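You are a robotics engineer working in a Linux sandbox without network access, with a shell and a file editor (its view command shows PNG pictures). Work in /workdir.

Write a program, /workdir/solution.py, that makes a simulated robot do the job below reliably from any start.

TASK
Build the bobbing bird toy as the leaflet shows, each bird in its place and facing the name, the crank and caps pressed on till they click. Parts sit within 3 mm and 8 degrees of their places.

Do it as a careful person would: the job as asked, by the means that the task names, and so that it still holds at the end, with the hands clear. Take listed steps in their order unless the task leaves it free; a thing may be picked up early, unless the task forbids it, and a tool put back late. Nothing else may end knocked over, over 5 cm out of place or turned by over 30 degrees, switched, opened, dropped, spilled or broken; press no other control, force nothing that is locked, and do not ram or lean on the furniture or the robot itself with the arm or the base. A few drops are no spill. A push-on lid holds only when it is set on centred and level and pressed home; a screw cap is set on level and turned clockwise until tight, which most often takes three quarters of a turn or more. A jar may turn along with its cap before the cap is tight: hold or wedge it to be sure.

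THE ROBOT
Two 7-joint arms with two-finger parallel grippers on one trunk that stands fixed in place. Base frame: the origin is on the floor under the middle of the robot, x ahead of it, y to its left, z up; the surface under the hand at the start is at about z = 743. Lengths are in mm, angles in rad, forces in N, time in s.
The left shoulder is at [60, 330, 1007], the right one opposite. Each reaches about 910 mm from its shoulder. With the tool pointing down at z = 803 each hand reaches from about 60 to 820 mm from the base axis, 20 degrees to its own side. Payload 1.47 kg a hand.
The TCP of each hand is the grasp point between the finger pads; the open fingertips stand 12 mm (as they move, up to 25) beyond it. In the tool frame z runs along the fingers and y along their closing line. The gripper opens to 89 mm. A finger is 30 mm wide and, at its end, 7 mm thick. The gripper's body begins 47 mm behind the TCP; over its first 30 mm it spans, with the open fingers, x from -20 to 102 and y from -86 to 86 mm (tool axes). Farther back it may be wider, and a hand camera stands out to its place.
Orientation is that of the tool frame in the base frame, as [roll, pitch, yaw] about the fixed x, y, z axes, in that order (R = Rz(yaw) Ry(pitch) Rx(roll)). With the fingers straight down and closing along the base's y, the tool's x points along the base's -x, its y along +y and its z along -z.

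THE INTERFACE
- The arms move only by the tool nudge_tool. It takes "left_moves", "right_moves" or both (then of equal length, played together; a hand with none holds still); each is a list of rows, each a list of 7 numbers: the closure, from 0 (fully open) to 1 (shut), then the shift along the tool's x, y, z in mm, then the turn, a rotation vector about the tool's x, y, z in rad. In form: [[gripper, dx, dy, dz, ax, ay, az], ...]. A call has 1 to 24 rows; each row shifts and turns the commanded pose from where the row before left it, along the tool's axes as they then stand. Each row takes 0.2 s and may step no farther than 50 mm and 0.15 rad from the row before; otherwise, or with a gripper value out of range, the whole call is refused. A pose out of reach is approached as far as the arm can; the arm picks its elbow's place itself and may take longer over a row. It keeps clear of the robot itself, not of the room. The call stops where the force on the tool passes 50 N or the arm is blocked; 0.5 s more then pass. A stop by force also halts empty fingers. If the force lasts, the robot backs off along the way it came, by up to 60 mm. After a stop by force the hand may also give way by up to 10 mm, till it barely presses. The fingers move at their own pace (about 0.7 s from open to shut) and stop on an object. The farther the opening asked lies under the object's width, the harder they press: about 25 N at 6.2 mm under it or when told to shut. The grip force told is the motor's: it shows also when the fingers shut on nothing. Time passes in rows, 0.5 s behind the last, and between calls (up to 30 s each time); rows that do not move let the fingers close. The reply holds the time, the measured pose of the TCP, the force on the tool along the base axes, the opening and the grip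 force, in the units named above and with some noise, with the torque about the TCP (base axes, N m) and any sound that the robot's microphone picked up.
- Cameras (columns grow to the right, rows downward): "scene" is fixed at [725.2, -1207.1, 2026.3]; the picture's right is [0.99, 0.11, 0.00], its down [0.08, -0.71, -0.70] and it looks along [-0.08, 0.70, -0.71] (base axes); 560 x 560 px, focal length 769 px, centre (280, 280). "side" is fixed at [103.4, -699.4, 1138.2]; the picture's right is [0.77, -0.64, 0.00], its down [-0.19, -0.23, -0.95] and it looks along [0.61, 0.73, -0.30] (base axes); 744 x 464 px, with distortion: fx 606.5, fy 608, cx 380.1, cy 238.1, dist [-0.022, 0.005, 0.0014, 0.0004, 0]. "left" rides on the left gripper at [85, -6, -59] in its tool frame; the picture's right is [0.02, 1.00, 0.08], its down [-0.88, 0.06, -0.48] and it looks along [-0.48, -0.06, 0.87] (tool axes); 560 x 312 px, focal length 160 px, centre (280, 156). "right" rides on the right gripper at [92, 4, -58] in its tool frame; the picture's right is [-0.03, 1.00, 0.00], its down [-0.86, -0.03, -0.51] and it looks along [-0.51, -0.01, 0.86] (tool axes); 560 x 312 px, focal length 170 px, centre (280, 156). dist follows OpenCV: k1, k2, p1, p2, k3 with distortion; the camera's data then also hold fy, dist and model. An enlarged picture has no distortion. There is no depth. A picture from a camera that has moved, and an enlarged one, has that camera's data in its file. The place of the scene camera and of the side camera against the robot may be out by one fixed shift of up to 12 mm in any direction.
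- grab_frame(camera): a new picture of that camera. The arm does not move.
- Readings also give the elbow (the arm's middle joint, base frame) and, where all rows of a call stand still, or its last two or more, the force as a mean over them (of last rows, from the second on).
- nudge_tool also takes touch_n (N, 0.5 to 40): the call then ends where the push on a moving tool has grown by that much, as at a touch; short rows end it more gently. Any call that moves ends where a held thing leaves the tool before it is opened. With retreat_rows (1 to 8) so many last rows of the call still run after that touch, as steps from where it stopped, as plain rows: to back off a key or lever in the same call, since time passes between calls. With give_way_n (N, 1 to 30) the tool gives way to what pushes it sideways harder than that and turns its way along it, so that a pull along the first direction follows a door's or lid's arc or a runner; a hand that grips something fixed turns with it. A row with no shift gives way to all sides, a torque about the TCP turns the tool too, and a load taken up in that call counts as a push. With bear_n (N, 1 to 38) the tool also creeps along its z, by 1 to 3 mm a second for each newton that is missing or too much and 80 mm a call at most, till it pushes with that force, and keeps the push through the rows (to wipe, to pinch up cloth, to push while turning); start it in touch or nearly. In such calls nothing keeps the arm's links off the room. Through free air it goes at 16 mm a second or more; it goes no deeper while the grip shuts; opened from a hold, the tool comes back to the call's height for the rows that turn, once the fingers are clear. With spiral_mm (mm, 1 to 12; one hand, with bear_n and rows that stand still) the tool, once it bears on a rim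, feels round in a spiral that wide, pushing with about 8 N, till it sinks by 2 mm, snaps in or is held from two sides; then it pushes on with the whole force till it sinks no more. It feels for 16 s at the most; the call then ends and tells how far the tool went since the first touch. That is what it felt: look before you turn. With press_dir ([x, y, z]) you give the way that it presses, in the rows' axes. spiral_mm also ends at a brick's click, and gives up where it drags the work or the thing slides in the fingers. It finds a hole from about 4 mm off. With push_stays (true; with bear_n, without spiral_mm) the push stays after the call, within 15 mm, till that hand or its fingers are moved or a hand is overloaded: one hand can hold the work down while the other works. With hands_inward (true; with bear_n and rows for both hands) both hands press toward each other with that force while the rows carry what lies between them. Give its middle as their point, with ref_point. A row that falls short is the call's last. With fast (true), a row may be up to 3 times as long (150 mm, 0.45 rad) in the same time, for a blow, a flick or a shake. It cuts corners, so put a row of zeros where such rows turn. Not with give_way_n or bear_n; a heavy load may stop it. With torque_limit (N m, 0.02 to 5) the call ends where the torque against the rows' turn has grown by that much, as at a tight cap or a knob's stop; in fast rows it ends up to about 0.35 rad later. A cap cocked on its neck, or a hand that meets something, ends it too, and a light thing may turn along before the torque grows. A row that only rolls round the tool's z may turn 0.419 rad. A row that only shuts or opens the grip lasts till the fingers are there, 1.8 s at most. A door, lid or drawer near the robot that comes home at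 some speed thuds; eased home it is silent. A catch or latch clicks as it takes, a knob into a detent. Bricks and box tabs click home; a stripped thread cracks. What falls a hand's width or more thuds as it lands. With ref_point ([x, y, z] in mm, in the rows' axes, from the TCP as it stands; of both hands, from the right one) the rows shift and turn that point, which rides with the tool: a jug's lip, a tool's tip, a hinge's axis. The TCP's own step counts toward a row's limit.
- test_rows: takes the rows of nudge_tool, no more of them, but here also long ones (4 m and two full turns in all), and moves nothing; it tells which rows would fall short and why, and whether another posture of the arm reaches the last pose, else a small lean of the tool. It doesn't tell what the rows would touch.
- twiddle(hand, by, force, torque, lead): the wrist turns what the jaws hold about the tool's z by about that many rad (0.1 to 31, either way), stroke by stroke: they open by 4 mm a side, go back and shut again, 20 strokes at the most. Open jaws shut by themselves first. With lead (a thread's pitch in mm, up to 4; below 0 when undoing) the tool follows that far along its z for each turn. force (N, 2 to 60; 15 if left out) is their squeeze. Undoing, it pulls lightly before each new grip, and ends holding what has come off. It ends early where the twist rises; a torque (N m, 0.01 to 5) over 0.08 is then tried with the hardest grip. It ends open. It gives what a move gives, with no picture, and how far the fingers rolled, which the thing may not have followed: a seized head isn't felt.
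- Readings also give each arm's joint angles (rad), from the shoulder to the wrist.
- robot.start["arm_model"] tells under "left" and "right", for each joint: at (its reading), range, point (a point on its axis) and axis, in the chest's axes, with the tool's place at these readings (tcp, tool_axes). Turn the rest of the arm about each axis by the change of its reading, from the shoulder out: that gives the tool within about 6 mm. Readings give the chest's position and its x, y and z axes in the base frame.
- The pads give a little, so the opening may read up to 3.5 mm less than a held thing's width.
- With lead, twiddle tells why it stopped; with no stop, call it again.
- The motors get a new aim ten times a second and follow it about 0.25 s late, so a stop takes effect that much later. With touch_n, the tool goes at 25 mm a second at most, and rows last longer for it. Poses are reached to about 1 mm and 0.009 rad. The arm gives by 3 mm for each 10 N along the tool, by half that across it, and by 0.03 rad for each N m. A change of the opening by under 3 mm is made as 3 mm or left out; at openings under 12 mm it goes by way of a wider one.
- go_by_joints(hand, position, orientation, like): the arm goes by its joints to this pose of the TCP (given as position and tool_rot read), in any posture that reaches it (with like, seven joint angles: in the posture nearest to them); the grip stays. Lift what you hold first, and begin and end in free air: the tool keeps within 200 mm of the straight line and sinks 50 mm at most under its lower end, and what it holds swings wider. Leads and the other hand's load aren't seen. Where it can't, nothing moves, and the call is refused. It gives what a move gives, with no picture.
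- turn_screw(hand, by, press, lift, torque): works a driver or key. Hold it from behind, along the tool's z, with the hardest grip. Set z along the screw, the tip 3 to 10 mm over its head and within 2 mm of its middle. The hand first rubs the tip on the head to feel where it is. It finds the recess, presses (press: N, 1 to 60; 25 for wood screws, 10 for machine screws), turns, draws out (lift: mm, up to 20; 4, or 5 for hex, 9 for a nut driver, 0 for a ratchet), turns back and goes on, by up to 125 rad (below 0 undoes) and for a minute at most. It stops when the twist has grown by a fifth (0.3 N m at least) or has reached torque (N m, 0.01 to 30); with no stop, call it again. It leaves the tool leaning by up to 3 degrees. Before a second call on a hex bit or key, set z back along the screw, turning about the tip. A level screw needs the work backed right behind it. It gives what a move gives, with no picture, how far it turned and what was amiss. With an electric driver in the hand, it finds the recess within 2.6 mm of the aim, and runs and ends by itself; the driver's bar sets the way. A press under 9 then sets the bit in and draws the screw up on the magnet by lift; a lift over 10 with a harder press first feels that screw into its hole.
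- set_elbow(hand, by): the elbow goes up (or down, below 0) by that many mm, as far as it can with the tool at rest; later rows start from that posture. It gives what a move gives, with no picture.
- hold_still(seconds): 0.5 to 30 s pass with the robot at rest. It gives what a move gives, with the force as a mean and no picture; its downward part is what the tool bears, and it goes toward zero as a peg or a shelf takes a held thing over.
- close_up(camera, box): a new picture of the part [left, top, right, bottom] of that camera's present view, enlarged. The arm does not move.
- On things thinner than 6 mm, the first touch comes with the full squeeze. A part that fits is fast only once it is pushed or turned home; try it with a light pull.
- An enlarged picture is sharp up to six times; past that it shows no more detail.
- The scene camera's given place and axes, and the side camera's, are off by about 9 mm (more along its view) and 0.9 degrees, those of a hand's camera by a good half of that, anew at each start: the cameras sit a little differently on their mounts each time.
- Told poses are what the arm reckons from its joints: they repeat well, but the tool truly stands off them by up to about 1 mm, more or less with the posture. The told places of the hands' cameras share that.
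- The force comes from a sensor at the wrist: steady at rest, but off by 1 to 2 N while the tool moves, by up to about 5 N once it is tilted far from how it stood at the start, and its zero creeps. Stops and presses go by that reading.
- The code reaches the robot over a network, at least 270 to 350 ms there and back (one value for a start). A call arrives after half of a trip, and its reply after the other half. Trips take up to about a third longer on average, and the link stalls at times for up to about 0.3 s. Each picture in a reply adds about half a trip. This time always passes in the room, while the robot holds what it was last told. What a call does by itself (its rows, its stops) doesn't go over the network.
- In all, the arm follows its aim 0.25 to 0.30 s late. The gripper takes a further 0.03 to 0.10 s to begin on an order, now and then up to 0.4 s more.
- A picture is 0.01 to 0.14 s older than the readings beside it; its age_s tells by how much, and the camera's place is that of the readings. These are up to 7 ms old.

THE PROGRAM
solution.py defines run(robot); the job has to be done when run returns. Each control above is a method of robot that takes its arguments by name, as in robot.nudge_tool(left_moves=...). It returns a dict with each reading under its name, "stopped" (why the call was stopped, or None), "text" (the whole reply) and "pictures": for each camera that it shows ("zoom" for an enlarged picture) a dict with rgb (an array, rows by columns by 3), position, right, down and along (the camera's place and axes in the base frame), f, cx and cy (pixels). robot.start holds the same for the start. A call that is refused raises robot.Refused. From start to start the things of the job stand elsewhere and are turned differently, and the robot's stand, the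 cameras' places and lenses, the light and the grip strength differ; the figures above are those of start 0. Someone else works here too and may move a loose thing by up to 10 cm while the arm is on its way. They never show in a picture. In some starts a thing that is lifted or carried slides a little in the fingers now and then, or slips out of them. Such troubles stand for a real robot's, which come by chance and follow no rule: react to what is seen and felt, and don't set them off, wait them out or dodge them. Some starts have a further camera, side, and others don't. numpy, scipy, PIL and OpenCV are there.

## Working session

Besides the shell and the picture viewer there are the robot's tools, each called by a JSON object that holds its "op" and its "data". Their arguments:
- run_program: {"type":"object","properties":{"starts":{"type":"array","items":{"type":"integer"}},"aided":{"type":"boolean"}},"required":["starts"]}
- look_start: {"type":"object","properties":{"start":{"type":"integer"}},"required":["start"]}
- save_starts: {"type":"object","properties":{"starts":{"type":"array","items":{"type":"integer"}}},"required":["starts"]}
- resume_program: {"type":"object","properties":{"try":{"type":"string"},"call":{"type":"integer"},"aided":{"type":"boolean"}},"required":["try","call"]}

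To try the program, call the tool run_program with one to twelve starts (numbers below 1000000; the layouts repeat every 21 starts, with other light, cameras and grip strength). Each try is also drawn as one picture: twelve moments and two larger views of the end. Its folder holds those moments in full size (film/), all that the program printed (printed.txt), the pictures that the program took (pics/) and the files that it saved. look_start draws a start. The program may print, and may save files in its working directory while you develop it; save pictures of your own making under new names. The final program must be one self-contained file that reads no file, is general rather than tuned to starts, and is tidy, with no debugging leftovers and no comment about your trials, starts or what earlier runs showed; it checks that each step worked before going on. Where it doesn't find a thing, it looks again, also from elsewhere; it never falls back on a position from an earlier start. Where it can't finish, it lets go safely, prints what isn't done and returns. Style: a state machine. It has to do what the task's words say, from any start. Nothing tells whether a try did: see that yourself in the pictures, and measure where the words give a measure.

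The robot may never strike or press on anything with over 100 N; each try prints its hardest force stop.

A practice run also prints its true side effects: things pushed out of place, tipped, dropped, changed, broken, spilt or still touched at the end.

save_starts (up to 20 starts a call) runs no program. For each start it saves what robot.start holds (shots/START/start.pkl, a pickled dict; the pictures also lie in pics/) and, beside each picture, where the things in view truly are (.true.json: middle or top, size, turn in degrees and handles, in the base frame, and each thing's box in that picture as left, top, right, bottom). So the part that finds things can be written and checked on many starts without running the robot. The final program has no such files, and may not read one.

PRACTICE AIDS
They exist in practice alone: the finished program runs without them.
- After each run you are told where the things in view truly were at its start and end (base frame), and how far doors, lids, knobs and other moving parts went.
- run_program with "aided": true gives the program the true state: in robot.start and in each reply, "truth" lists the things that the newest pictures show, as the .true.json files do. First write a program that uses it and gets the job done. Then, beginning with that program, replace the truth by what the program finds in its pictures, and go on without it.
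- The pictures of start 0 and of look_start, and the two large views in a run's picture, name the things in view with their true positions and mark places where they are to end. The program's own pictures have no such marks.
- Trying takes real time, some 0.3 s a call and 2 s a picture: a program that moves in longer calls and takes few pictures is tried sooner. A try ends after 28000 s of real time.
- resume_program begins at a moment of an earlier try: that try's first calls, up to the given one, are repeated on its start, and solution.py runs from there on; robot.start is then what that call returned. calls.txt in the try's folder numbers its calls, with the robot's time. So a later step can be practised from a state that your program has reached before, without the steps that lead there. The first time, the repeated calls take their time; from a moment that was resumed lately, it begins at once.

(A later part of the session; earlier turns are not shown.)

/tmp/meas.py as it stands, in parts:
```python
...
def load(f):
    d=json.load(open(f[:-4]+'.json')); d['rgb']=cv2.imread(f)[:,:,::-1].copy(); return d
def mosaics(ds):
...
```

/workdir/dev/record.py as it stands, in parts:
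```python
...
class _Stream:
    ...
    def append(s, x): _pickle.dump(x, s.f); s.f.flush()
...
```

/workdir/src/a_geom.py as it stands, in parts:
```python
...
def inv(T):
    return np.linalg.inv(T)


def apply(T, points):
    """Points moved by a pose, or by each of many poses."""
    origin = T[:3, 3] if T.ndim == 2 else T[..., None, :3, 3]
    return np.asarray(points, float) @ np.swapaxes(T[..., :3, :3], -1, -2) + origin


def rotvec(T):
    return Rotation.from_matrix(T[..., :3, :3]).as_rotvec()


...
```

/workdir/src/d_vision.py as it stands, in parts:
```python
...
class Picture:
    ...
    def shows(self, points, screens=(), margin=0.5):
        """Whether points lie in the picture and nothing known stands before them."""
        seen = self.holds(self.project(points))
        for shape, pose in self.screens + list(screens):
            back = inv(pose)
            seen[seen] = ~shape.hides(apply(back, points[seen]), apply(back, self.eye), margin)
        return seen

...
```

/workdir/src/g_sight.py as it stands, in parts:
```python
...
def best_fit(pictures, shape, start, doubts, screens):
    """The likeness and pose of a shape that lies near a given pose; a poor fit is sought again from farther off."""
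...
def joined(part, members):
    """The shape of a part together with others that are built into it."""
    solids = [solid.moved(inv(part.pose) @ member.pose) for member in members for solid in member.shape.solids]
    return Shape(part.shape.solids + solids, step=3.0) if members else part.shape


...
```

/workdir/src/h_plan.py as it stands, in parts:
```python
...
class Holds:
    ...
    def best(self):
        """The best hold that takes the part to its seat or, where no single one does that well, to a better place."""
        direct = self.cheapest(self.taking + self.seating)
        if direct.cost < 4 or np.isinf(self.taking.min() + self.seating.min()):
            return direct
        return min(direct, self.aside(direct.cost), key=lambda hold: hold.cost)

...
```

```bash
cd /workdir && for s in 111 123 125; do echo $s; cat runs/018_start$s/printed.txt; python - <<EOF
import glob,os
R='/workdir/runs/018_start$s/'
L=[l.split() for l in open(R+'calls.txt')]; fs=iter(sorted(glob.glob(R+'pics/*_zoom.png')))
print(' '.join((os.path.basename(next(fs))[:3]+'@'+l[1].split('.')[0]) if l[-1]=='close_up' else l[-1][0] for l in L))
EOF
done
```

```text
111
crank: it can't be put there as it now sits in the fingers
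The toy is built.
g g 004@9 005@9 006@11 007@12 g 010@16 g 013@19 g 015@22 g 018@25 g 020@28 g 023@31 024@31 025@32 026@32 027@33 g 030@37 031@37 032@38 g 034@41 035@41 036@42 038@42 g g 042@48 g 044@51 g 046@53 g 049@56 g 052@59 g 054@62 055@63 056@63 057@64 058@64 g 062@70 063@71 064@71 065@72 066@72 g 068@75 070@76 071@76 g n g 076@115 n n n 081@124 g 084@127 085@128 n n n n n n 093@142 094@142 g n g 099@151 n n n 104@160 n n g n g 111@172 112@173 g 115@176 116@177 g 118@180 119@181 g n n n n g n g 130@201 131@201 g 133@206 134@207 g 136@210 137@211 n g 141@217 n n n 145@226 g 148@229 n g n n 154@238 155@239 n n n n n n n n n n n g 169@262 170@263 g n g 175@275 n n n 179@283 g 182@287 183@288 n n n n n n n 192@303 193@304 n g 196@309 n n n 200@318 g 203@321 204@321 205@322 n n n n n n n n n 215@337 216@338 n g 220@342 n n n 224@351 g 226@354 227@355 228@355 n n n n n n n n n 239@373 240@374 n g 244@379 n n n 248@388 n g n 252@395 253@395 254@396 n n n n n n n n n n 266@415 267@416 n g 271@420 n n n 275@429 n g n 279@436 280@436 281@437 n n n n n n 289@451 290@452 n g 293@457 n n n 297@465 g 299@469 300@470 302@470 n n n n n n n n 311@486 312@487 g n g 317@498 n n n 321@506 n g n 325@512 n n n n 330@523 g g n g 336@533 n n n 340@541 g 342@548 343@549 344@549 n n n n n n 352@561 353@561 g n g 357@576 n n n 361@584 n g 365@590 366@590 367@591 n n n n n 373@600 374@601 n g 377@608 n n n 381@616 n g 385@621 386@622 387@623 n n n n n n n n n 397@638 398@639 g n g 402@648 403@649 g 406@653 407@653 g 409@656 410@657 n n g
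123
cap: the cap isn't where it should be
The toy is built.
g g 005@13 006@13 007@15 008@16 g 011@21 g 013@24 g 016@26 g 018@29 g 021@33 g 023@36 024@37 025@37 g 028@42 029@43 031@43 g 033@46 034@47 035@47 g g 039@55 g 042@57 g 044@60 g 047@63 g 049@66 g 052@70 053@70 054@71 g 057@76 058@76 059@77 060@77 061@78 g 064@82 065@82 066@83 g n g 071@120 072@120 073@121 074@121 075@122 076@122 g 079@126 080@127 081@127 082@128 083@128 084@129 g 087@134 088@134 089@135 090@135 091@136 092@136 g n g 097@147 098@148 099@148 100@149 101@149 102@150 g 105@154 106@154 107@155 108@155 g 110@158 111@159 112@159 113@160 g n g 118@195 119@196 120@196 121@197 122@197 123@198 g 126@203 127@203 128@204 g 130@207 131@207 132@208 133@208 134@209 135@209 g n g 140@219 141@219 142@220 143@221 g 145@224 146@225 147@225 148@226 149@226 151@227 g 153@231 154@231 155@232 156@233 157@233 158@234 n g 162@262 n n n 166@270 g 168@273 170@274 n n n n n n 178@288 179@289 n n g n 184@298 n n n 189@307 g 191@309 n g n n 196@319 197@320 n n n n n n n n n n n n n n g 215@347 216@348 n g n 220@356 n g n n n n n n n n n n n n g n n g n 242@399 n n n 247@408 g 249@412 250@412 n n n n n n n n n n 262@439 263@440 g n g 268@454 n n n 272@462 g 274@466 275@466 276@467 n n n n n n n n 286@482 287@483 g n g 291@494 n n n g 296@502 297@503 g 300@507 301@507 g 303@510 304@511 n g 307@518 n n n 311@526 n g 314@530 315@531 316@532 n n n n n n n n n n 328@549 329@550 g n g 333@560 n n n 338@569 n g n 342@578 343@578 344@579 n n n n n n n 353@594 354@595 n g 357@599 n n n 361@607 n g n 365@617 366@617 367@618 n n n n n n 375@632 376@632 n g 379@638 n n n 383@646 g 385@650 386@650 387@651 n n n n n n n n 397@670 398@671 g n g 402@680 n n n 406@688 g 408@694 409@695 410@695 n n n n n n 418@708 419@708 n g 422@714 n n n 426@722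 g 428@727 429@727 430@728 n n n n n n n n n 441@744 442@745 n g 445@749 n n n 449@758 g 451@763 452@764 453@765 n n n n n n 461@776 462@777 n g 465@782 466@783 g 468@785 469@786 g 471@788 472@789 n n g
125
cap: the fingers are empty
cap: the cap isn't where it should be
The toy is built.
g g 004@8 005@9 006@11 007@12 g 010@16 g 012@18 g 015@22 g 017@25 g 020@28 g 022@31 023@32 024@32 g 027@36 028@36 029@37 g 032@41 033@42 034@42 g g 038@49 g 040@52 g 043@54 g 045@59 g 048@61 g 051@65 052@66 g 055@70 056@71 057@71 058@72 g 060@75 062@76 g n g 067@114 068@115 g 071@117 072@118 g n g 078@132 n n n 083@141 n g n 088@150 089@151 n n n n n n 098@166 099@167 n g n 103@175 n n n 108@184 n g n 113@193 n g n n 119@203 120@203 n n n n n n n n n n n n n n n g 139@232 140@233 n n g n 146@245 n n n 150@253 n g 154@261 155@262 n n n n n n n 164@279 165@280 n g 169@286 n n n n n n g 178@304 179@304 g 181@307 182@308 g 184@310 185@311 n g 189@322 n n n 193@331 g 195@335 196@335 197@336 n n n n n n n n 207@350 208@351 n g 212@360 n n n 216@369 g 218@371 n n n n 224@382 n g 227@395 n n n 232@404 n g g n 238@417 n n n n 244@427 n n g n g 250@438 251@438 g 253@443 254@443 g 257@447 258@448 g n g 262@468 n n n 267@477 g 269@479 n n n n 274@489 g n g 279@502 n n n 283@511 n g g n 288@522 289@522 290@523 n n n n n n n n n 301@538 302@538 g g n g 307@550 n n n 312@559 n g 315@563 316@564 317@565 n n n n n n n n n 327@583 328@584 n g 331@588 n n n 336@596 g 338@600 339@601 340@601 n n n n n n n n 350@621 351@622 n g 354@627 n n n 358@636 g 360@640 361@640 362@641 n n n n n n 370@655 371@656 g n g 375@666 n n n 379@675 g 381@679 382@680 383@680 n n n n n n 391@692 392@692 g n g 396@704 n n n 400@712 n g n 404@721 405@722 406@722 n n n n n n n 415@735 416@736 g n g 420@744 n n n 424@752 n g n 428@761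 429@762 430@763 n n n n n n 438@774 439@775 g g n g 444@787 445@788 g 447@791 448@791 g 450@794 451@795 n n g
```

```bash
cd /workdir && cat >> /tmp/meas.py <<'EOF'
    off=inv(steps[2].seat)@parts[2].pose; print('    deck',off[:3,3].round(2).tolist(),np.degrees(rotvec(off)).round(2).tolist())
    if os.environ.get('SERIES'):
        final=fr.pose
        for p in mosaics([dict(load(f),n=n) for f,n in list(zip(fs,ns))[-32:]]):
            if p.tiles!=2: continue
            p.pose=p.pose@best[1]; fr.pose=final; parts[2].pose=steps[2].seat; whole=joined(fr,[parts[2]])
            sc,fr.pose=best_fit([p],whole,final,[10,10,1,.002,.002,.1],[(q.shape,st.seat) for q,st in zip(parts,steps) if q is not parts[2]])
            line='    %s %.2f'%(open(R+'calls.txt').readlines()[p.n].split()[1],sc)
            for q,st in list(zip(parts,steps))[-3:]:
                sc,T=best_fit([p],q.shape,st.seat,st.slack,[]); m=apply(inv(st.seat)@T,q.shape.centre)-q.shape.centre
                line+='  %s %.2f %s'%(q.name,sc,m) if sc>0.6 else ''
            print(line,flush=True)
EOF
export OMP_NUM_THREADS=1 OPENBLAS_NUM_THREADS=1 SERIES=1; (python /tmp/meas.py 111 106 107 108 113 > /tmp/m1.txt 2>&1 & python /tmp/meas.py 114 117 122 123 125 > /tmp/m2.txt 2>&1; wait); cat /tmp/m1.txt /tmp/m2.txt | grep -v socket
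```

```text
111 scale 0.974 found 0.92 0.88 13
    deck [0.39, -0.43, 0.14] [0.32, 0.03, 0.19]
    653.1 0.92  red bird 0.97 [ 0.1 -2.7 -0.1]  white bird 0.94 [-0.2  0.2  0.1]  green bird 0.93 [ 0.1 -1.7  0.2]
    656.9 0.89  red bird 0.94 [ 0.5 -2.5  0. ]  white bird 0.95 [-0.1  0.5  0.2]  green bird 0.96 [ 0.4 -1.6 -0. ]
106 scale 0.946 found 0.91 0.63 14
    deck [0.12, 0.34, 0.16] [0.22, -0.42, -0.03]
    600.4 0.88  red bird 0.89 [0.1 1.1 0. ]  white bird 0.92 [0.5 1.4 0.1]  green bird 0.81 [ 0.3 -1.5  0. ]
    603.4 0.92  red bird 0.97 [ 0.4  1.1 -0.2]  white bird 0.95 [ 0.7  1.4 -0. ]  green bird 0.92 [ 0.2 -1.4 -0.2]
107 scale 0.990 found 0.88 0.94 13
    deck [0.3, -0.06, -0.4] [-0.0, -0.01, 0.18]
    605.9 0.85  red bird 0.80 [-0.4 -2.7 -0. ]  white bird 0.64 [0.3 0.4 0.1]  green bird 0.90 [ 0.2 -1.4 -0.2]
108 scale 1.009 found 0.91 0.75 12
    deck [-0.17, 0.39, -0.55] [0.5, 0.01, -0.01]
    589.4 0.90  red bird 0.93 [ 0.4 -2.9 -0.3]  white bird 0.89 [0.1 0.2 0.1]  green bird 0.87 [ 0.1 -1.9 -0.2]
    592.3 0.88  red bird 0.96 [ 0.3 -2.6 -0.2]  white bird 0.86 [-0.3  0.4 -0. ]  green bird 0.87 [-0.4 -1.5 -0.2]
    598.2 0.93  red bird 0.94 [ 0.2 -2.5 -0. ]  white bird 0.84 [-0.1  0.5  0.1]  green bird 0.87 [ 0.  -1.5 -0.1]
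113 scale 1.022 found 0.91 0.89 13
    deck [0.48, -0.05, 1.54] [-1.48, -0.11, -0.07]
    546.8 0.95  red bird 0.93 [-0.3  0.3 -0.4]  white bird 0.75 [-0.   1.4 -0.2]  green bird 0.67 [-0.2 -1.  -0.4]
    550.4 0.89  red bird 0.84 [-0.4  0.5  0. ]  white bird 0.84 [-0.5  1.7 -0. ]
    551.5 0.86  red bird 0.93 [-0.8  0.8 -0.1]  white bird 0.66 [-0.7  1.7  0.1]  green bird 0.91 [-0.4 -1.1 -0.3]
114 scale 1.004 found 0.92 0.85 13
    deck [0.07, -0.04, 0.11] [0.08, -0.1, 0.01]
    606.9 0.91  red bird 0.96 [-0.3  1.3  0. ]  white bird 0.79 [-0.1  1.7  0.1]  green bird 0.84 [-0.1 -0.5 -0. ]
    611.9 0.90  red bird 0.94 [-0.1  1.1 -0.1]  white bird 0.90 [ 0.   1.4 -0. ]  green bird 0.92 [ 0.1 -0.7  0.2]
    616.5 0.86  red bird 0.93 [-0.   1.3  0. ]  white bird 0.88 [-0.1  1.8 -0. ]  green bird 0.90 [-0.1 -0.5  0.1]
117 scale 0.998 found 0.92 0.65 11
    deck [-0.19, 0.42, 0.31] [0.67, 0.09, 0.11]
    647.0 0.95  red bird 0.90 [ 0.2 -1.7  0. ]  white bird 0.97 [-0.3  0.8  0. ]  green bird 0.94 [-0.5 -1.1  0. ]
122 scale 0.972 found 0.90 0.96 12
    deck [-0.07, -0.32, 0.45] [0.75, -0.2, 0.04]
    577.3 0.84  red bird 0.88 [ 0.4 -2.  -0. ]  white bird 0.96 [-0.4  1.  -0.1]  green bird 0.78 [ 0.6 -2.2 -0. ]
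    581.6 0.93  red bird 0.95 [ 0.5 -1.6 -0.3]  white bird 0.93 [ 0.1  1.4 -0.1]  green bird 0.93 [ 0.7 -1.9 -0.2]
123 scale 0.974 found 0.88 0.94 13
    deck [0.15, 0.24, 0.01] [0.48, -0.25, 0.06]
    785.7 0.88  red bird 0.89 [-0.3 -2.3  0. ]  white bird 0.96 [-0.2  1.  -0.1]  green bird 0.88 [-0.  -1.5 -0.1]
    788.9 0.94  red bird 0.94 [ 0.  -2.2 -0.1]  white bird 0.90 [-0.1  1.1 -0. ]  green bird 0.96 [ 0.  -1.4 -0. ]
125 scale 0.949 found 0.91 0.93 13
    deck [-0.02, -0.67, 0.17] [-0.74, 0.17, -0.02]
    794.5 0.88  red bird 0.84 [ 0.2 -1.6  0. ]  white bird 0.96 [0.1 1.3 0.2]  green bird 0.91 [ 0.5 -0.7  0. ]
```

```bash
cd /workdir && sed -n 686,856p solution.py; sed -n 1812,1866p solution.py; sed -n 1888,1960p solution.py
```

```text
def straight_way(start, goal, count):
    """Evenly spaced poses that lead from one pose to another."""
    change = inv(start) @ goal
    return [start @ shift(*change[:3, 3] * share) @ turn(rotvec(change) * share)
            for share in np.arange(1, count + 1) / count]


def play(ways, **options):
    """One call that takes one hand, or both, through poses: a row for each."""
    moves = {}
    for arm, way in ways.items():
        changes = inv(np.array([arm.aim, *way[:-1]])) @ way
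        rows = np.c_[np.full(len(way), arm.closure), changes[:, :3, 3], rotvec(changes)]
        moves[arm.side + "_moves"] = rows.tolist()
    reply = next(iter(ways)).robot.nudge_tool(**moves, **options)
    for arm, way in ways.items():
        arm.note(reply)
        if arm.stopped:
            passed = [pose for pair in zip([arm.aim, *way], way) for pose in straight_way(*pair, 30)]
            arm.aim = min(passed, key=lambda pose: np.sum(((pose - arm.pose) * [50, 50, 50, 1]) ** 2))
        else:
            arm.aim = way[-1]
        if norm(arm.force) < 4 and norm((arm.aim - arm.pose)[:3, 3]) > 6:
            arm.aim = arm.pose


class Trouble(Exception):
    """A step did not go as it should."""


class Arm:
    """One arm, with its gripper and its camera. pose is where the tool is, aim where it is told to be."""

    def __init__(self, robot, side):
        start = robot.start
        self.robot, self.side, self.sign = robot, side, 1 if side == "left" else -1
        self.mirror = np.array([-self.sign, 1] * 3 + [-self.sign])
        self.shoulder = np.add(start["chest position"], start["arm_model"][side]["point"][0])
        self.lens = Picture(start["pictures"][side], camera_pose(start["pictures"][side]))
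        self.closure, self.load, self.mat_tint, self.clicks = 0.0, None, 0.0, 0
        self.mishaps = []  # tool poses at which something went wrong
        self.note(start)
        self.aim = self.pose
        self.told_mount = inv(self.pose) @ self.lens.pose
        self.set_mount(self.told_mount)

    def set_mount(self, mount):
        self.mount, self.hands = mount, {}

    def hand(self, gap):
        """The gripper's bulk at an opening, and points all over it."""
        gap = int(np.clip(round(gap), 0, WIDEST_GAP))
        if gap not in self.hands:
            bulk = hand_bulk(gap, self.mount)
            points = [solid.corners for solid in bulk.solids]
            for solid in bulk.solids:
                skin, normals = solid.skin_samples(5.5)
                points += [np.array(solid.edge_samples(8))[:, :3], solid.skin_samples(20)[0],
                           skin[(skin[:, 2] > -85) & (normals[:, 2] > -0.2)]]
            points = np.vstack(points)
            self.hands[gap] = bulk, points[bulk.distance(points) > -0.5]
        return self.hands[gap]

    def outer_points(self):
        """Points all over the gripper as it is now and over what it holds, in the tool's axes."""
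        held = [apply(self.load.in_hand, self.load.shape.skin)] if self.load else []
        return np.vstack([self.hand(self.gap)[1], *held])

    def view_from(self, tool):
        """A stand-in for the picture from a tool pose, to tell what would be in view."""
        view = copy.copy(self.lens)
        view.pose, view.screens = tool @ self.mount, [(self.hand(self.gap)[0], tool)]
        if self.load:
            view.screens.append((self.load.shape, tool @ self.load.in_hand))
        return view

    def note(self, reply):
        self.pose = shift(*reply[self.side + "_position"])
        self.pose[:3, :3] = Rotation.from_euler("xyz", reply[self.side + "_tool_rot"]).as_matrix()
        self.joints = np.array(reply[self.side + "_joint angles"]) * self.mirror
        self.force, self.gap = np.array(reply[self.side + "_ft_force"]), reply[self.side + "_finger_gap"]
        self.stopped = reply["stopped"]
        self.clicks += any(sound in str(reply.get("heard")) for sound in ("snap", "click"))
        if self.load:
            self.load.pose = self.pose @ self.load.in_hand

    def strain(self, poses, terrain=None):
        """How awkward tool poses are for the arm; infinite where its wrist would meet a terrain."""
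        _, strain, wrists = solve_joints(self.shoulder, poses)
        return np.where(terrain.clears(wrists, WRIST_RADIUS), strain, np.inf) if terrain else strain

    def raised(self, pose, level):
        """A pose lifted to at least some height, and drawn toward the shoulder if it is then too far."""
        pose = shift(0, 0, max(level - pose[2, 3], 0)) @ pose
        inward = unit((self.shoulder - pose[:3, 3]) * [1, 1, 0])
        choices = np.array([shift(*inward * step) @ pose for step in range(0, 150, 5)])
        return choices[np.argmin(np.maximum(self.strain(choices), 1))]

    def pushing(self, pose, point, force):
        """The aim that keeps the tool in a pose although the arm gives as it pushes on a point."""
        tool, contact = arm_places(self.shoulder, self.joints)[0], apply(inv(pose), point)
        levers = [apply(arm_places(self.shoulder, self.joints + step)[0], contact) - apply(tool, contact)
                  for step in np.eye(7) / 1e4]
        bent = arm_places(self.shoulder, self.joints + JOINT_GIVE * 1e4 * (levers @ force))[0]
        give = 0.15 * (force + pose[:3, 2] * (pose[:3, 2] @ force))
        twist = 3e-5 * np.cross(point - pose[:3, 3], force)
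        return nudged(pose @ inv(tool) @ bent, [*give, *twist], (0, 0, 0))

    def glide(self, *goals, pace=30.0, **options):
        """Moves in straight lines through some poses, by so many mm a row."""
        way = []
        for start, goal in zip((self.aim, *goals), goals):
            change = inv(start) @ goal
            way += straight_way(start, goal, int(max(norm(change[:3, 3]) / pace, norm(rotvec(change)) / 0.1)) + 1)
        for first in range(0, len(way), 24):
            play({self: way[first:first + 24]}, **options)
            if self.stopped:
                break

    def move_to(self, *goals, **options):
        """Glides through free air."""
        self.glide(*goals, **options)
        if self.stopped:
            raise Trouble("the %s hand was stopped: %s" % (self.side, self.stopped))

    def settle_at(self, goal, point, way):
        """Goes to a pose and trims it till a point that rides with the tool is true across a way."""
        aim = goal
        for allowed in (0.45, 0.55, 0.7, np.inf):
            self.move_to(aim, pace=10)
            error = point - apply(self.pose @ inv(goal), point)
            error -= way * (way @ error)
            if norm(error) < allowed:
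                break
            aim = shift(*0.8 * error) @ aim

    def rock(self, pose, point, way, radius, twist):
        """Bears lightly on a point and circles and twists round it, so that a part caught on a rim slips in."""
        bearing, across = self.pushing(pose, point, 4 * way), radius * unit(np.cross(way, X + Y + Z))
        shares = np.minimum(4 * np.sin(np.linspace(0, np.pi, 17)) ** 2, 1)
        play({self: [shift(*apply(turn(way * (0.8 * row + 2 * radius)), share * across))
                     @ turn(way * twist * share * np.sin(row * np.pi / 8), point) @ bearing
                     for row, share in enumerate(shares)]})

    def swing_to(self, goal, joints=None, splits=2):
        """Goes by the joints. A wide or refused swing is made in halves, and at last the tool is led along it."""
        joints = solve_joints(self.shoulder, goal)[0] if joints is None else joints
        way = np.array([arm_places(self.shoulder, between)[0] for between in np.linspace(self.joints, joints, 9)])
        first, middle, last = way[::4, :3, 3]
        made = False
        if norm(middle - (first + last) / 2) < 110 and middle[2] > min(first[2], last[2]) - 35:
            angles = Rotation.from_matrix(goal[:3, :3]).as_euler("xyz")
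            with suppress(self.robot.Refused):
                self.note(self.robot.go_by_joints(hand=self.side, position=goal[:3, 3].tolist(),
                                                  orientation=angles.tolist(), like=(joints * self.mirror).tolist()))
                self.aim, made = self.pose if self.stopped else goal, True
        if not made and splits:
            self.swing_to(way[4], (self.joints + joints) / 2, splits - 1)
            self.swing_to(goal, joints, splits - 1)
        elif not made:
            self.glide(*way[1:-1], goal)
        if self.stopped:
            raise Trouble("the %s hand was stopped: %s" % (self.side, self.stopped))

    def set_gap(self, gap):
        self.closure = float(np.clip(1 - gap / WIDEST_GAP, 0, 1))
        play({self: [self.aim] * 2})

    def look(self, points, detail=0.0):
    # ---- finding and following parts

    def missing(self):
        return [part for part in self.bench.parts if part.pose is None]

    def spot(self, pictures, spots, least):
        """Gives the missing parts the places on some spots at which the pictures show them."""
        bench = self.bench
        terrain = Terrain(bench.floor.heights, bench.bodies())
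        for name in dict.fromkeys(part.name for part in self.missing()):
            wanted = [part for part in self.missing() if part.name == name]
            shape = wanted[0].shape
            for score, pose in sightings(pictures, wanted[0], spots, bench.bodies(), terrain, len(wanted)):
                skin = apply(pose, shape.skin)
                buried = sum(np.mean(body.distance(apply(inv(at), skin)) < 0.5) for body, at in bench.bodies()[1:])
                if wanted and score > least and buried < 0.15:
                    wanted.pop().pose = right_way_round(pictures, wanted[-1], pose, bench.bodies())

    def seek(self, pictures, near=None):
        """Finds the missing parts: in the given pictures, near a point if one is given, else all over the table."""
        bench = self.bench
        spots = grid((200, 950), (-650, 750), 2)
        x, y = apply(inv(bench.board), spots)[:, :2].T
        spots = spots[(x > -300) & (x < 180) & (abs(y) < 440)]
        spots[:, 2] = bench.floor.height(spots)
        on_board = spots[:, 2] > bench.board[2, 3] - 1
        for least in (SURE, SURE, (SURE + LIKELY) / 2, LIKELY)[near is None:]:
            if not self.missing():
                break
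            pictures = pictures or self.look_all_over()
            on_things = np.c_[spots[:, :2], Terrain(0, bench.bodies()).height(spots)]
            for places in (spots[on_board], spots[~on_board], on_things[on_things[:, 2] > 0]):
                self.spot(pictures, places if near is None else places[norm((places - near)[:, :2]) < 180], least)
            pictures = near = None

    def look_all_over(self):
        bench, pictures = self.bench, []
        for arm in bench.arms:
            if not arm.load:
                bench.rest(bench.other(arm))
                arm.set_gap(WIDEST_GAP)
                for pose in bench.viewpoints(arm, self.half_of_board(arm), 350, 3):
                    bench.travel(arm, pose)
                    pictures.append(bench.look(arm, self.half_of_board(arm), 1.6))
        return pictures

    def built(self):
        return [step.part for step in self.steps if step.part]

    def spare(self):
        """The parts that lie about."""
        others = self.built() + self.missing() + [arm.load for arm in self.bench.arms]
        return [part for part in self.bench.parts[1:] if part not in others]

    def refit(self, pictures, part, doubts, start=None):
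        self.follow(arm, self.frame, [10, 10, 1, 0.002, 0.002, 0.1], level)

    def take_stock(self, centre):
        """Looks round a place, and finds anew whatever is no longer there as it was."""
        bench, frame = self.bench, self.frame
        centre = np.r_[centre[:2], bench.board[2, 3] + 40]
        pictures = bench.look_round(centre, 135, 3)
        for part in [frame] + self.spare():
            screens = [] if part is frame else bench.bodies([part])
            views = [picture for picture in pictures if exposure(picture, part.shape, part.pose, screens) > 0.45]
            doubts = (level_doubts if part is frame or len(views) < 2 else free_doubts)(part.shape)
            if not views and part is not (self.hold and self.hold.part) or self.refit(views, part, doubts):
                continue
            if part is frame:
                self.shift_part(frame, find_toy(pictures, frame, self.built(), bench.board[2, 3]))
            else:
                part.pose = None
        self.seek(pictures, centre)

    def feel_in_hand(self):
        """Checks that the part is still held, and measures how it sits in the fingers."""
        arm, part = self.hold.arm, self.hold.part
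        if arm.gap < 4:
            raise Trouble("the fingers are empty")
        picture, screens = self.bench.look_at(arm, part.shape, part.pose), self.bench.bodies([part])
        tool = picture.pose @ inv(arm.mount)
        in_hand, found, slid = fit_in_fingers(picture, tool, part.shape, part.taken, screens)
        if found < 0.45:
            raise Trouble("it isn't seen in the fingers")
        part.in_hand, part.pose = in_hand, arm.pose @ in_hand
        if slid:
            part.taken = in_hand

    # ---- one part

    def plan(self):
        """Ticks off the next step if its part sits in place, else chooses a part and a hold for it."""
        step = self.step = next((step for step in self.steps if not step.part), None)
        self.hold = None
        if not step:
            return State.INSPECT
        parts = [part for part in self.spare() if part.name == step.name]
        seated = next(filter(step.holds, parts), None)
        if seated and (self.counts[step, "insertions"] or self.counts[step, "holds"] > 10):
            if step.loose and self.count("presses") <= 3:
                return State.PRESS
            step.part = seated
            return State.PLAN
        if self.count("holds") > 16:
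            return State.FINISH
        if not parts:
            raise Trouble("it isn't found")
        for part in parts:
            part.pose = self.bench.grounded(part)
        for cramped in (False, True):
            self.bench.cramped = cramped
            hold = min((Holds(self.bench, part, step).best() for part in parts), key=lambda hold: hold.cost)
            self.hold = hold if np.isfinite(hold.cost) else self.clearing_hold(parts[0])
            if self.hold:
                return State.APPROACH
        raise Trouble("no hand can take it from where it lies to its place")

    def clearing_hold(self, part):
        """A hold that moves what leaves the hands no room for a part: another part, or the toy itself."""
        bench, frame, start = self.bench, self.frame, self.frame.pose

        def possible_without(things):
            return np.isfinite(Holds(bench, part, self.step, things).best().cost)

        places = np.vstack([apply(part.pose, part.shape.skin), apply(start, np.outer((-130, 130), X))])
        others = sorted((other for other in self.spare() if other is not part),
                        key=lambda other: other.shape.distance(apply(inv(other.pose), places)).min())
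        if others and possible_without(others):
```

```bash
cd /workdir && python - <<'EOF'
s=open('/tmp/meas.py').read(); s=s[:s.index("    if os.environ.get('SERIES')")]
s+='''    if os.environ.get('SERIES'):
        final=fr.pose; ms=mosaics([dict(load(f),n=n) for f,n in list(zip(fs,ns))[-32:]])
        for i,p in enumerate(ms[:-3]):
            if ms[i+1].n!=p.n+1 or i and ms[i-1].n==p.n-1: continue
            grp=[q for q in ms[i:i+3] if q.n-p.n<3]; told=[q.pose for q in grp]; opts=[]
            for fix in fixes:
                p.pose=told[0]@fix; fr.pose=final; parts[2].pose=steps[2].seat; whole=joined(fr,[parts[2]])
                for q,t in zip(grp,told): q.pose=t@fix
                opts.append((*best_fit([grp[-2]],whole,final,[10,10,1,.002,.002,.1],[]),fix))
            sc,fr.pose,fix=max(opts,key=lambda o:o[0])
            for q,t in zip(grp,told): q.pose=t@fix
            line='    %s %s %.2f %s'%(open(R+'calls.txt').readlines()[p.n].split()[1],'lineup' if len(grp)==3 else 'release',sc,(inv(final)@fr.pose)[:2,3])
            for q,st in list(zip(parts,steps))[-6:]:
                if (q.kind=='rod')!=(len(grp)==3): continue
                pic=grp[-1] if grp[-1].shows(apply(st.seat,q.shape.corners)).all() else grp[-2]
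                sc,T=best_fit([pic],q.shape,st.seat,st.slack,[(whole,fr.pose)]); c=q.shape.centre*(1,1,2 if q.kind=='rod' else 1); m=apply(inv(st.seat)@T,c)-c
                line+='  %s%d %.2f %s'%(q.name,steps.index(st),sc,m[:2]) if sc>0.6 else ''
            print(line,flush=True)
'''
open('/tmp/meas.py','w').write(s)
EOF
export OMP_NUM_THREADS=1 OPENBLAS_NUM_THREADS=1 SERIES=1; (python /tmp/meas.py 111 106 107  > /tmp/m1.txt 2>&1 & python /tmp/meas.py 108 122 123 > /tmp/m2.txt 2>&1; wait); cat /tmp/m1.txt /tmp/m2.txt
```

```text
111 scale 0.974 found 0.92 0.88 13
    red bird socket [ 0.9 -2.3 -0.2] 2.5 middle [ 0.8 -3.5 -0.1] 3.6 turn [ 2.9 -0.2  0.4]
    white bird socket [ 0.4 -0.4  0.9] 1.0 middle [ 0.3 -0.4  0.9] 1.0 turn [-0.  -0.2  0.3]
    green bird socket [ 0.9 -1.4  0.2] 1.6 middle [ 0.7 -2.2  0.3] 2.3 turn [ 2.  -0.4  0. ]
    deck [0.39, -0.43, 0.14] [0.32, 0.03, 0.19]
    548.5 lineup 0.88 [ 0.1 -0.5]  rod5 0.98 [0.3 1.7]  rod6 0.94 [0.2 1.6]  rod7 0.96 [0.2 0.1]
    561.1 release 0.83 [-0.1 -0.6]  red bird8 0.91 [0.5 1.1]
    590.1 lineup 0.81 [-0.2 -0.7]  rod6 0.79 [0.6 1.3]  rod7 0.78 [ 0.5 -0.2]
    600.5 release 0.81 [-0.1 -0.8]  red bird8 0.97 [0.5 2.3]  white bird9 0.86 [0.2 1. ]
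    621.9 lineup 0.72 [-0.  -1.1]  rod7 0.80 [ 0.2 -0.7]
    638.7 release 0.77 [ 0.2 -1. ]  red bird8 0.93 [ 0.3 -2.7]  white bird9 0.98 [-0.3  0. ]  green bird10 0.90 [ 0.4 -2. ]
    648.5 release 0.73 [ 0.3 -0.8]  red bird8 0.93 [ 0.4 -2.3]  white bird9 1.00 [-0.1  0.6]  green bird10 0.87 [ 0.5 -1.4]
106 scale 0.946 found 0.91 0.63 14
    red bird socket [ 0.2  0.9 -0. ] 0.9 middle [ 0.1  1.5 -0.1] 1.5 turn [-1.6 -0.2  0. ]
    white bird socket [0.5 1.1 0.6] 1.4 middle [0.4 1.8 0.5] 2.0 turn [-1.9 -0.4 -0.6]
    green bird socket [ 0.3 -0.1 -0. ] 0.3 middle [ 0.2 -0.6  0. ] 0.7 turn [ 1.3 -0.3  0. ]
    deck [0.12, 0.34, 0.16] [0.22, -0.42, -0.03]
    472.9 lineup 0.80 [-0.2  0.2]  rod5 0.99 [-0.2  1. ]  rod6 0.99 [-0.5  1. ]  rod7 0.97 [-0.1 -1. ]
    488.6 release 0.82 [-0.3 -0.1]  red bird8 0.97 [0.2 1.4]
    515.7 lineup 0.76 [-0.5  0.7]  rod6 0.82 [-0.   0.7]  rod7 0.61 [-0.1 -1.1]
    529.1 release 0.77 [-0.7  0.5]  red bird8 0.93 [0.1 1.5]  white bird9 0.95 [0.2 2. ]
    583.2 lineup 0.75 [0.2 0.3]  rod7 0.89 [-0. -1.]
    595.4 release 0.73 [0.5 0. ]  red bird8 0.95 [0.1 0.8]  white bird9 0.98 [0.5 1.1]  green bird10 0.89 [ 0.3 -2. ]
107 scale 0.990 found 0.88 0.94 13
    red bird socket [-0.2 -2.1 -0.9] 2.3 middle [-0.3 -3.  -0.8] 3.1 turn [ 2.2 -0.2  0.4]
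    white bird socket [ 0.7 -0.2 -0.3] 0.8 middle [ 0.6 -0.1 -0.3] 0.7 turn [-0.2 -0.2  0.3]
    green bird socket [ 0.6 -1.  -0.8] 1.4 middle [ 0.6 -1.7 -0.7] 1.9 turn [ 1.5 -0.1  0.2]
    deck [0.3, -0.06, -0.4] [-0.0, -0.01, 0.18]
    472.7 lineup 0.74 [0.4 0.1]  rod5 0.85 [ 0.1 -1.3]  rod6 0.93 [0.2 0.5]
    485.6 release 0.79 [0.2 0.1]
    511.4 lineup 0.84 [0.  0.4]  rod5 0.97 [-0.  -1.3]  rod6 0.96 [0.1 0.6]  rod7 0.99 [ 0.2 -0.9]
    524.6 release 0.82 [0.1 0.3]  red bird8 0.93 [-0.4 -1.7]
    544.2 lineup 0.78 [0.3 0.2]  rod6 0.99 [0.1 0.7]  rod7 0.99 [ 0.2 -0.9]
    556.7 release 0.77 [0.3 0.3]  red bird8 0.95 [-0.6  2.8]  white bird9 0.87 [0.1 0.3]
    575.8 lineup 0.73 [0.1 0.3]  rod7 0.74 [0.4 0. ]
    588.7 release 0.70 [0.1 0.3]  red bird8 0.94 [-0.7 -2.9]  white bird9 0.70 [0.  0.1]  green bird10 0.86 [-0.  -1.7]
    598.2 release 0.67 [0.5 0.2]  red bird8 0.91 [-0.7 -3.4]  white bird9 0.72 [-0.3 -0.2]  green bird10 0.88 [ 0.  -2.1]
108 scale 1.009 found 0.91 0.75 12
    red bird socket [ 0.2 -1.2 -0.8] 1.5 middle [ 0.1 -2.2 -0.7] 2.4 turn [ 2.4 -0.3 -0.1]
    white bird socket [-0.2  0.4  0.2] 0.5 middle [-0.2  0.6  0.1] 0.6 turn [-0.4 -0.2 -0. ]
    green bird socket [-0.  -0.8 -0.8] 1.1 middle [-0.2 -1.2 -0.7] 1.4 turn [ 0.9 -0.3 -0.1]
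    deck [-0.17, 0.39, -0.55] [0.5, 0.01, -0.01]
    456.1 lineup 0.82 [ 0.2 -0.8]  rod5 0.90 [ 0.2 -1.6]  rod6 0.81 [0.  0.3]
    473.7 release 0.83 [ 0.1 -0.9]
    498.0 lineup 0.81 [-0.2  0.3]  rod5 0.99 [ 0.4 -0.8]  rod6 0.97 [0.5 0.8]  rod7 0.99 [ 0.5 -0.6]
    512.6 release 0.81 [-0.5  0.4]  red bird8 0.96 [ 0.5 -1.8]
    540.9 lineup 0.80 [0.1 0.4]  rod6 0.99 [0.5 0.7]  rod7 0.97 [ 0.5 -1. ]
    551.0 release 0.78 [-0.3  0.7]  red bird8 0.97 [0.4 2.8]  white bird9 0.70 [-0.1 -0.9]
    570.2 lineup 0.75 [-0.1 -0.1]  rod7 0.92 [0.1 1.3]
    584.4 release 0.72 [-0.1 -0.2]  red bird8 0.90 [-0.2 -2.8]  white bird9 0.88 [-0.2  0.2]  green bird10 0.85 [-0.  -1.9]
122 scale 0.972 found 0.90 0.96 12
    red bird socket [ 0.5 -1.6 -1. ] 2.0 middle [ 0.5 -2.2 -0.9] 2.4 turn [ 1.3 -0.2  0.2]
    white bird socket [-0.1  0.3 -0.2] 0.4 middle [-0.1  0.8 -0.3] 0.9 turn [-1.3 -0.  -0.2]
    green bird socket [ 0.3 -1.6  0.1] 1.6 middle [ 0.5 -2.5  0.2] 2.6 turn [ 2.2  0.5 -0.2]
    deck [-0.07, -0.32, 0.45] [0.75, -0.2, 0.04]
    451.0 lineup 0.80 [0.  0.3]  rod5 0.89 [-0.  -0.6]  rod6 0.82 [-0.5  1. ]
    465.5 release 0.83 [ 0. -0.]
    490.8 lineup 0.87 [0.2 0.4]  rod5 0.97 [ 0.2 -0.8]  rod6 0.95 [-0.4  1.3]  rod7 0.92 [-0.3 -0.7]
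    503.1 release 0.74 [ 0.  -0.1]  red bird8 0.95 [ 0.7 -1.5]
    523.5 lineup 0.85 [0.1 0.7]  rod6 0.99 [-0.4  1.2]  rod7 0.96 [-0.3 -0.7]
    537.7 release 0.75 [0.  0.1]  red bird8 0.94 [0.4 2.7]  white bird9 0.92 [-0.2  2. ]
    561.7 lineup 0.81 [-0.1  0.1]  rod7 0.99 [-0.2 -0.1]
    572.2 release 0.78 [-0.1  0.3]  red bird8 0.94 [ 0.3 -1.4]  white bird9 0.92 [-0.2  1.3]  green bird10 0.91 [ 0.6 -1.9]
123 scale 0.974 found 0.88 0.94 13
    red bird socket [ 0.  -1.5 -0.5] 1.6 middle [ 0.1 -2.3 -0.4] 2.3 turn [ 1.9  0.1 -0.1]
    white bird socket [ 0.2  1.  -0.2] 1.0 middle [ 0.2  1.5 -0.3] 1.5 turn [-1.2  0.   0.1]
    green bird socket [ 0.3 -0.6 -0.7] 0.9 middle [ 0.3 -1.1 -0.6] 1.3 turn [ 1.2 -0.  -0.1]
    deck [0.15, 0.24, 0.01] [0.48, -0.25, 0.06]
    650.1 lineup 0.87 [-0.8 -0.1]  rod5 0.93 [-0.5  0.3]  rod6 0.93 [0.1 0.3]
    670.7 release 0.89 [-0.6 -0.5]
    694.4 lineup 0.84 [0.  0.1]  rod5 0.97 [-0.5 -0.6]  rod6 0.97 [-0.6  1.3]  rod7 0.92 [-0.  -0.9]
    708.1 release 0.76 [ 0.3 -0.3]  red bird8 0.95 [-0.3 -1.1]
    727.3 lineup 0.74 [ 0.6 -0.4]  rod6 0.93 [-0.6  0.9]  rod7 0.88 [ 0.1 -1.5]
    744.5 release 0.75 [ 0.2 -0.4]  red bird8 0.91 [-0.3  1.9]  white bird9 0.99 [-0.3  2.1]
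    763.9 lineup 0.80 [ 0.1 -0.4]  rod7 0.97 [ 0.4 -0.2]
    776.4 release 0.64 [0.1 0.7]  red bird8 0.95 [-0.6 -1.5]  white bird9 0.81 [-0.4  1.7]  green bird10 0.92 [-0.2 -0.7]
    782.6 release 0.74 [0.2 0.2]  red bird8 0.93 [-0.3 -1.9]  white bird9 0.92 [-0.3  1.6]  green bird10 0.92 [-0.4 -0.9]
```

```bash
cd /workdir && ls src dev; cat dev/build.sh; cat dev/ed.py; cat dev/final.py | head -60; grep -n "def inspect" -B2 -A20 src/i_*.py; grep -n "def release" -A16 src/i_*.py; sed -n 1679,1699p solution.py
```

```text
dev:
arm0.py
ba.py
build.sh
collect.py
collect2.py
ed.py
env.py
final.py
gremlin.py
m_bird.py
m_frame.py
m_hand.py
m_rest.py
mkresume.py
mont.py
ortho.py
record.py
shapefit.py
show.sh
synth.py
truth.py

src:
a_geom.py
b_shape.py
c_parts.py
d_vision.py
e_arm.py
f_bench.py
g_sight.py
h_plan.py
i_job.py
cd /workdir; cat src/*.py dev/record.py "$@" > solution.py; python -m py_compile solution.py; rm -rf __pycache__
def sub(f,a,b,n=1):
    f='/workdir/'+f; s=open(f).read(); assert s.count(a)>=1,(f,a); assert n!=1 or s.count(a)==1,(f,a,s.count(a)); open(f,'w').write(s.replace(a,b))
def between(f,a,b,new):
    f='/workdir/'+f; s=open(f).read(); i=s.index(a); j=s.index(b,i) if b else len(s); open(f,'w').write(s[:i]+new+s[j:])
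import glob,re,ast
text=''.join(open(f).read() for f in sorted(glob.glob('/workdir/src/*.py')))
text=''.join(l for l in text.splitlines(True) if not re.match(r'\s*(LOG|SHOW|DUMP)\(',l))
text=re.sub(r'\n+(# -{20,})',r'\n\n\n\1',text)
text=re.sub(r'\n{4,}','\n\n\n',text).rstrip()+'\n'
tree=ast.parse(text)
assert not re.search(r'\b(LOG|SHOW|DUMP|TEST|_REC|_tb|open)\(',text)
for k,l in enumerate(text.splitlines(),1):
    if len(l)>120 or l!=l.rstrip(): print('line',k,l)
words=re.findall(r'[A-Za-z_]\w*',text)
names={n.name for n in ast.walk(tree) if isinstance(n,(ast.FunctionDef,ast.ClassDef))}|{n.id for n in ast.walk(tree) if isinstance(n,ast.Name) and isinstance(n.ctx,ast.Store)}|{n.attr for n in ast.walk(tree) if isinstance(n,ast.Attribute) and isinstance(n.ctx,ast.Store)}
loads={n.id for n in ast.walk(tree) if isinstance(n,ast.Name) and isinstance(n.ctx,ast.Load)}|{n.attr for n in ast.walk(tree) if isinstance(n,ast.Attribute) and isinstance(n.ctx,ast.Load)}
print('never read:',sorted(n for n in names-loads if n.upper() not in loads))
for f in ast.walk(tree):
    if isinstance(f,ast.FunctionDef):
        st={n.id for n in ast.walk(f) if isinstance(n,ast.Name) and isinstance(n.ctx,ast.Store)}|{a.arg for a in f.args.args}; ld={n.id for n in ast.walk(f) if isinstance(n,ast.Name) and isinstance(n.ctx,ast.Load)}
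        if st-ld-{'_','self'}: print('unused in',f.name,st-ld-{'_','self'})
open('/workdir/solution.py','w').write(text); print(len(text.splitlines()),'lines')
552-    # ---- the end
553-
554:    def inspect(self):
555-        """Looks the finished toy over; a bird that has left its place is put on again."""
556-        pictures = self.bench.look_round(apply(self.frame.pose, (0, 0, 90)), 115, 3, 2.2)
557-        if not self.refit(pictures, self.frame, level_doubts(self.frame.shape)):
558-            raise Trouble("the toy isn't where it was")
559-        for step in self.steps[-3:]:
560-            if not (self.refit(pictures, step.part, free_doubts(step.part.shape)) and step.holds(step.part)):
561-                step.part = None
562-            LOG("final", step.name, *([(inv(step.seat) @ step.part.pose)[:3, 3], 57.3 * rotvec(inv(step.seat) @ step.part.pose)] if step.part else []))
563-        if len(self.built()) < len(self.steps):
564-            raise Trouble("a bird doesn't sit right")
565-        return State.FINISH
566-
567-    def finish(self):
568-        """Leaves the hands empty and clear, and tells how far the job got."""
569-        for _ in range(3):
570-            try:
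571-                self.free_hands()
572-                if self.hold and self.hold.arm.load:
573-                    self.put_aside()
574-                for arm in self.bench.arms:
494:    def release(self):
495-        arm, part, step = self.hold.arm, self.hold.part, self.step
496-        self.let_go()
497-        self.lift_brace()
498-        self.follow_frame(arm)
499-        self.follow(arm, part, step.slack, nearest_twin(part, step.seat, part.pose))
500-        LOG("check", part.name, apply(inv(self.frame.pose) @ part.pose, part.shape.centre) - apply(step.place, part.shape.centre))
501-        if not step.holds(part):
502-            raise Trouble("it doesn't seem to sit right")
503-        return State.PLAN
504-
505-    def press(self):
506-        """A part that sits in place but hasn't clicked is pushed home with shut fingers."""
507-        bench, step = self.bench, self.step
508-        point = apply(step.seat, Z * bench.scale * (CAP_HEIGHT if step.name == "cap" else CRANK_THICKNESS))
509-        arm = min(bench.arms, key=lambda arm: norm(point - 300 * step.inward - arm.shoulder))
510-        pose = poking_pose(arm, point, step.inward, 0, bench.terrain())
class State(Enum):
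    FIND_BOARD = auto()
    CALIBRATE = auto()
    FIND_PARTS = auto()
    READ_LEAFLET = auto()
    PLAN = auto()
    APPROACH = auto()
    GRASP = auto()
    SET_DOWN = auto()
    SLIDE_TOY = auto()
    CARRY = auto()
    LINE_UP = auto()
    INSERT = auto()
    RELEASE = auto()
    PRESS = auto()
    RECOVER = auto()
    INSPECT = auto()
    FINISH = auto()
    DONE = auto()
```

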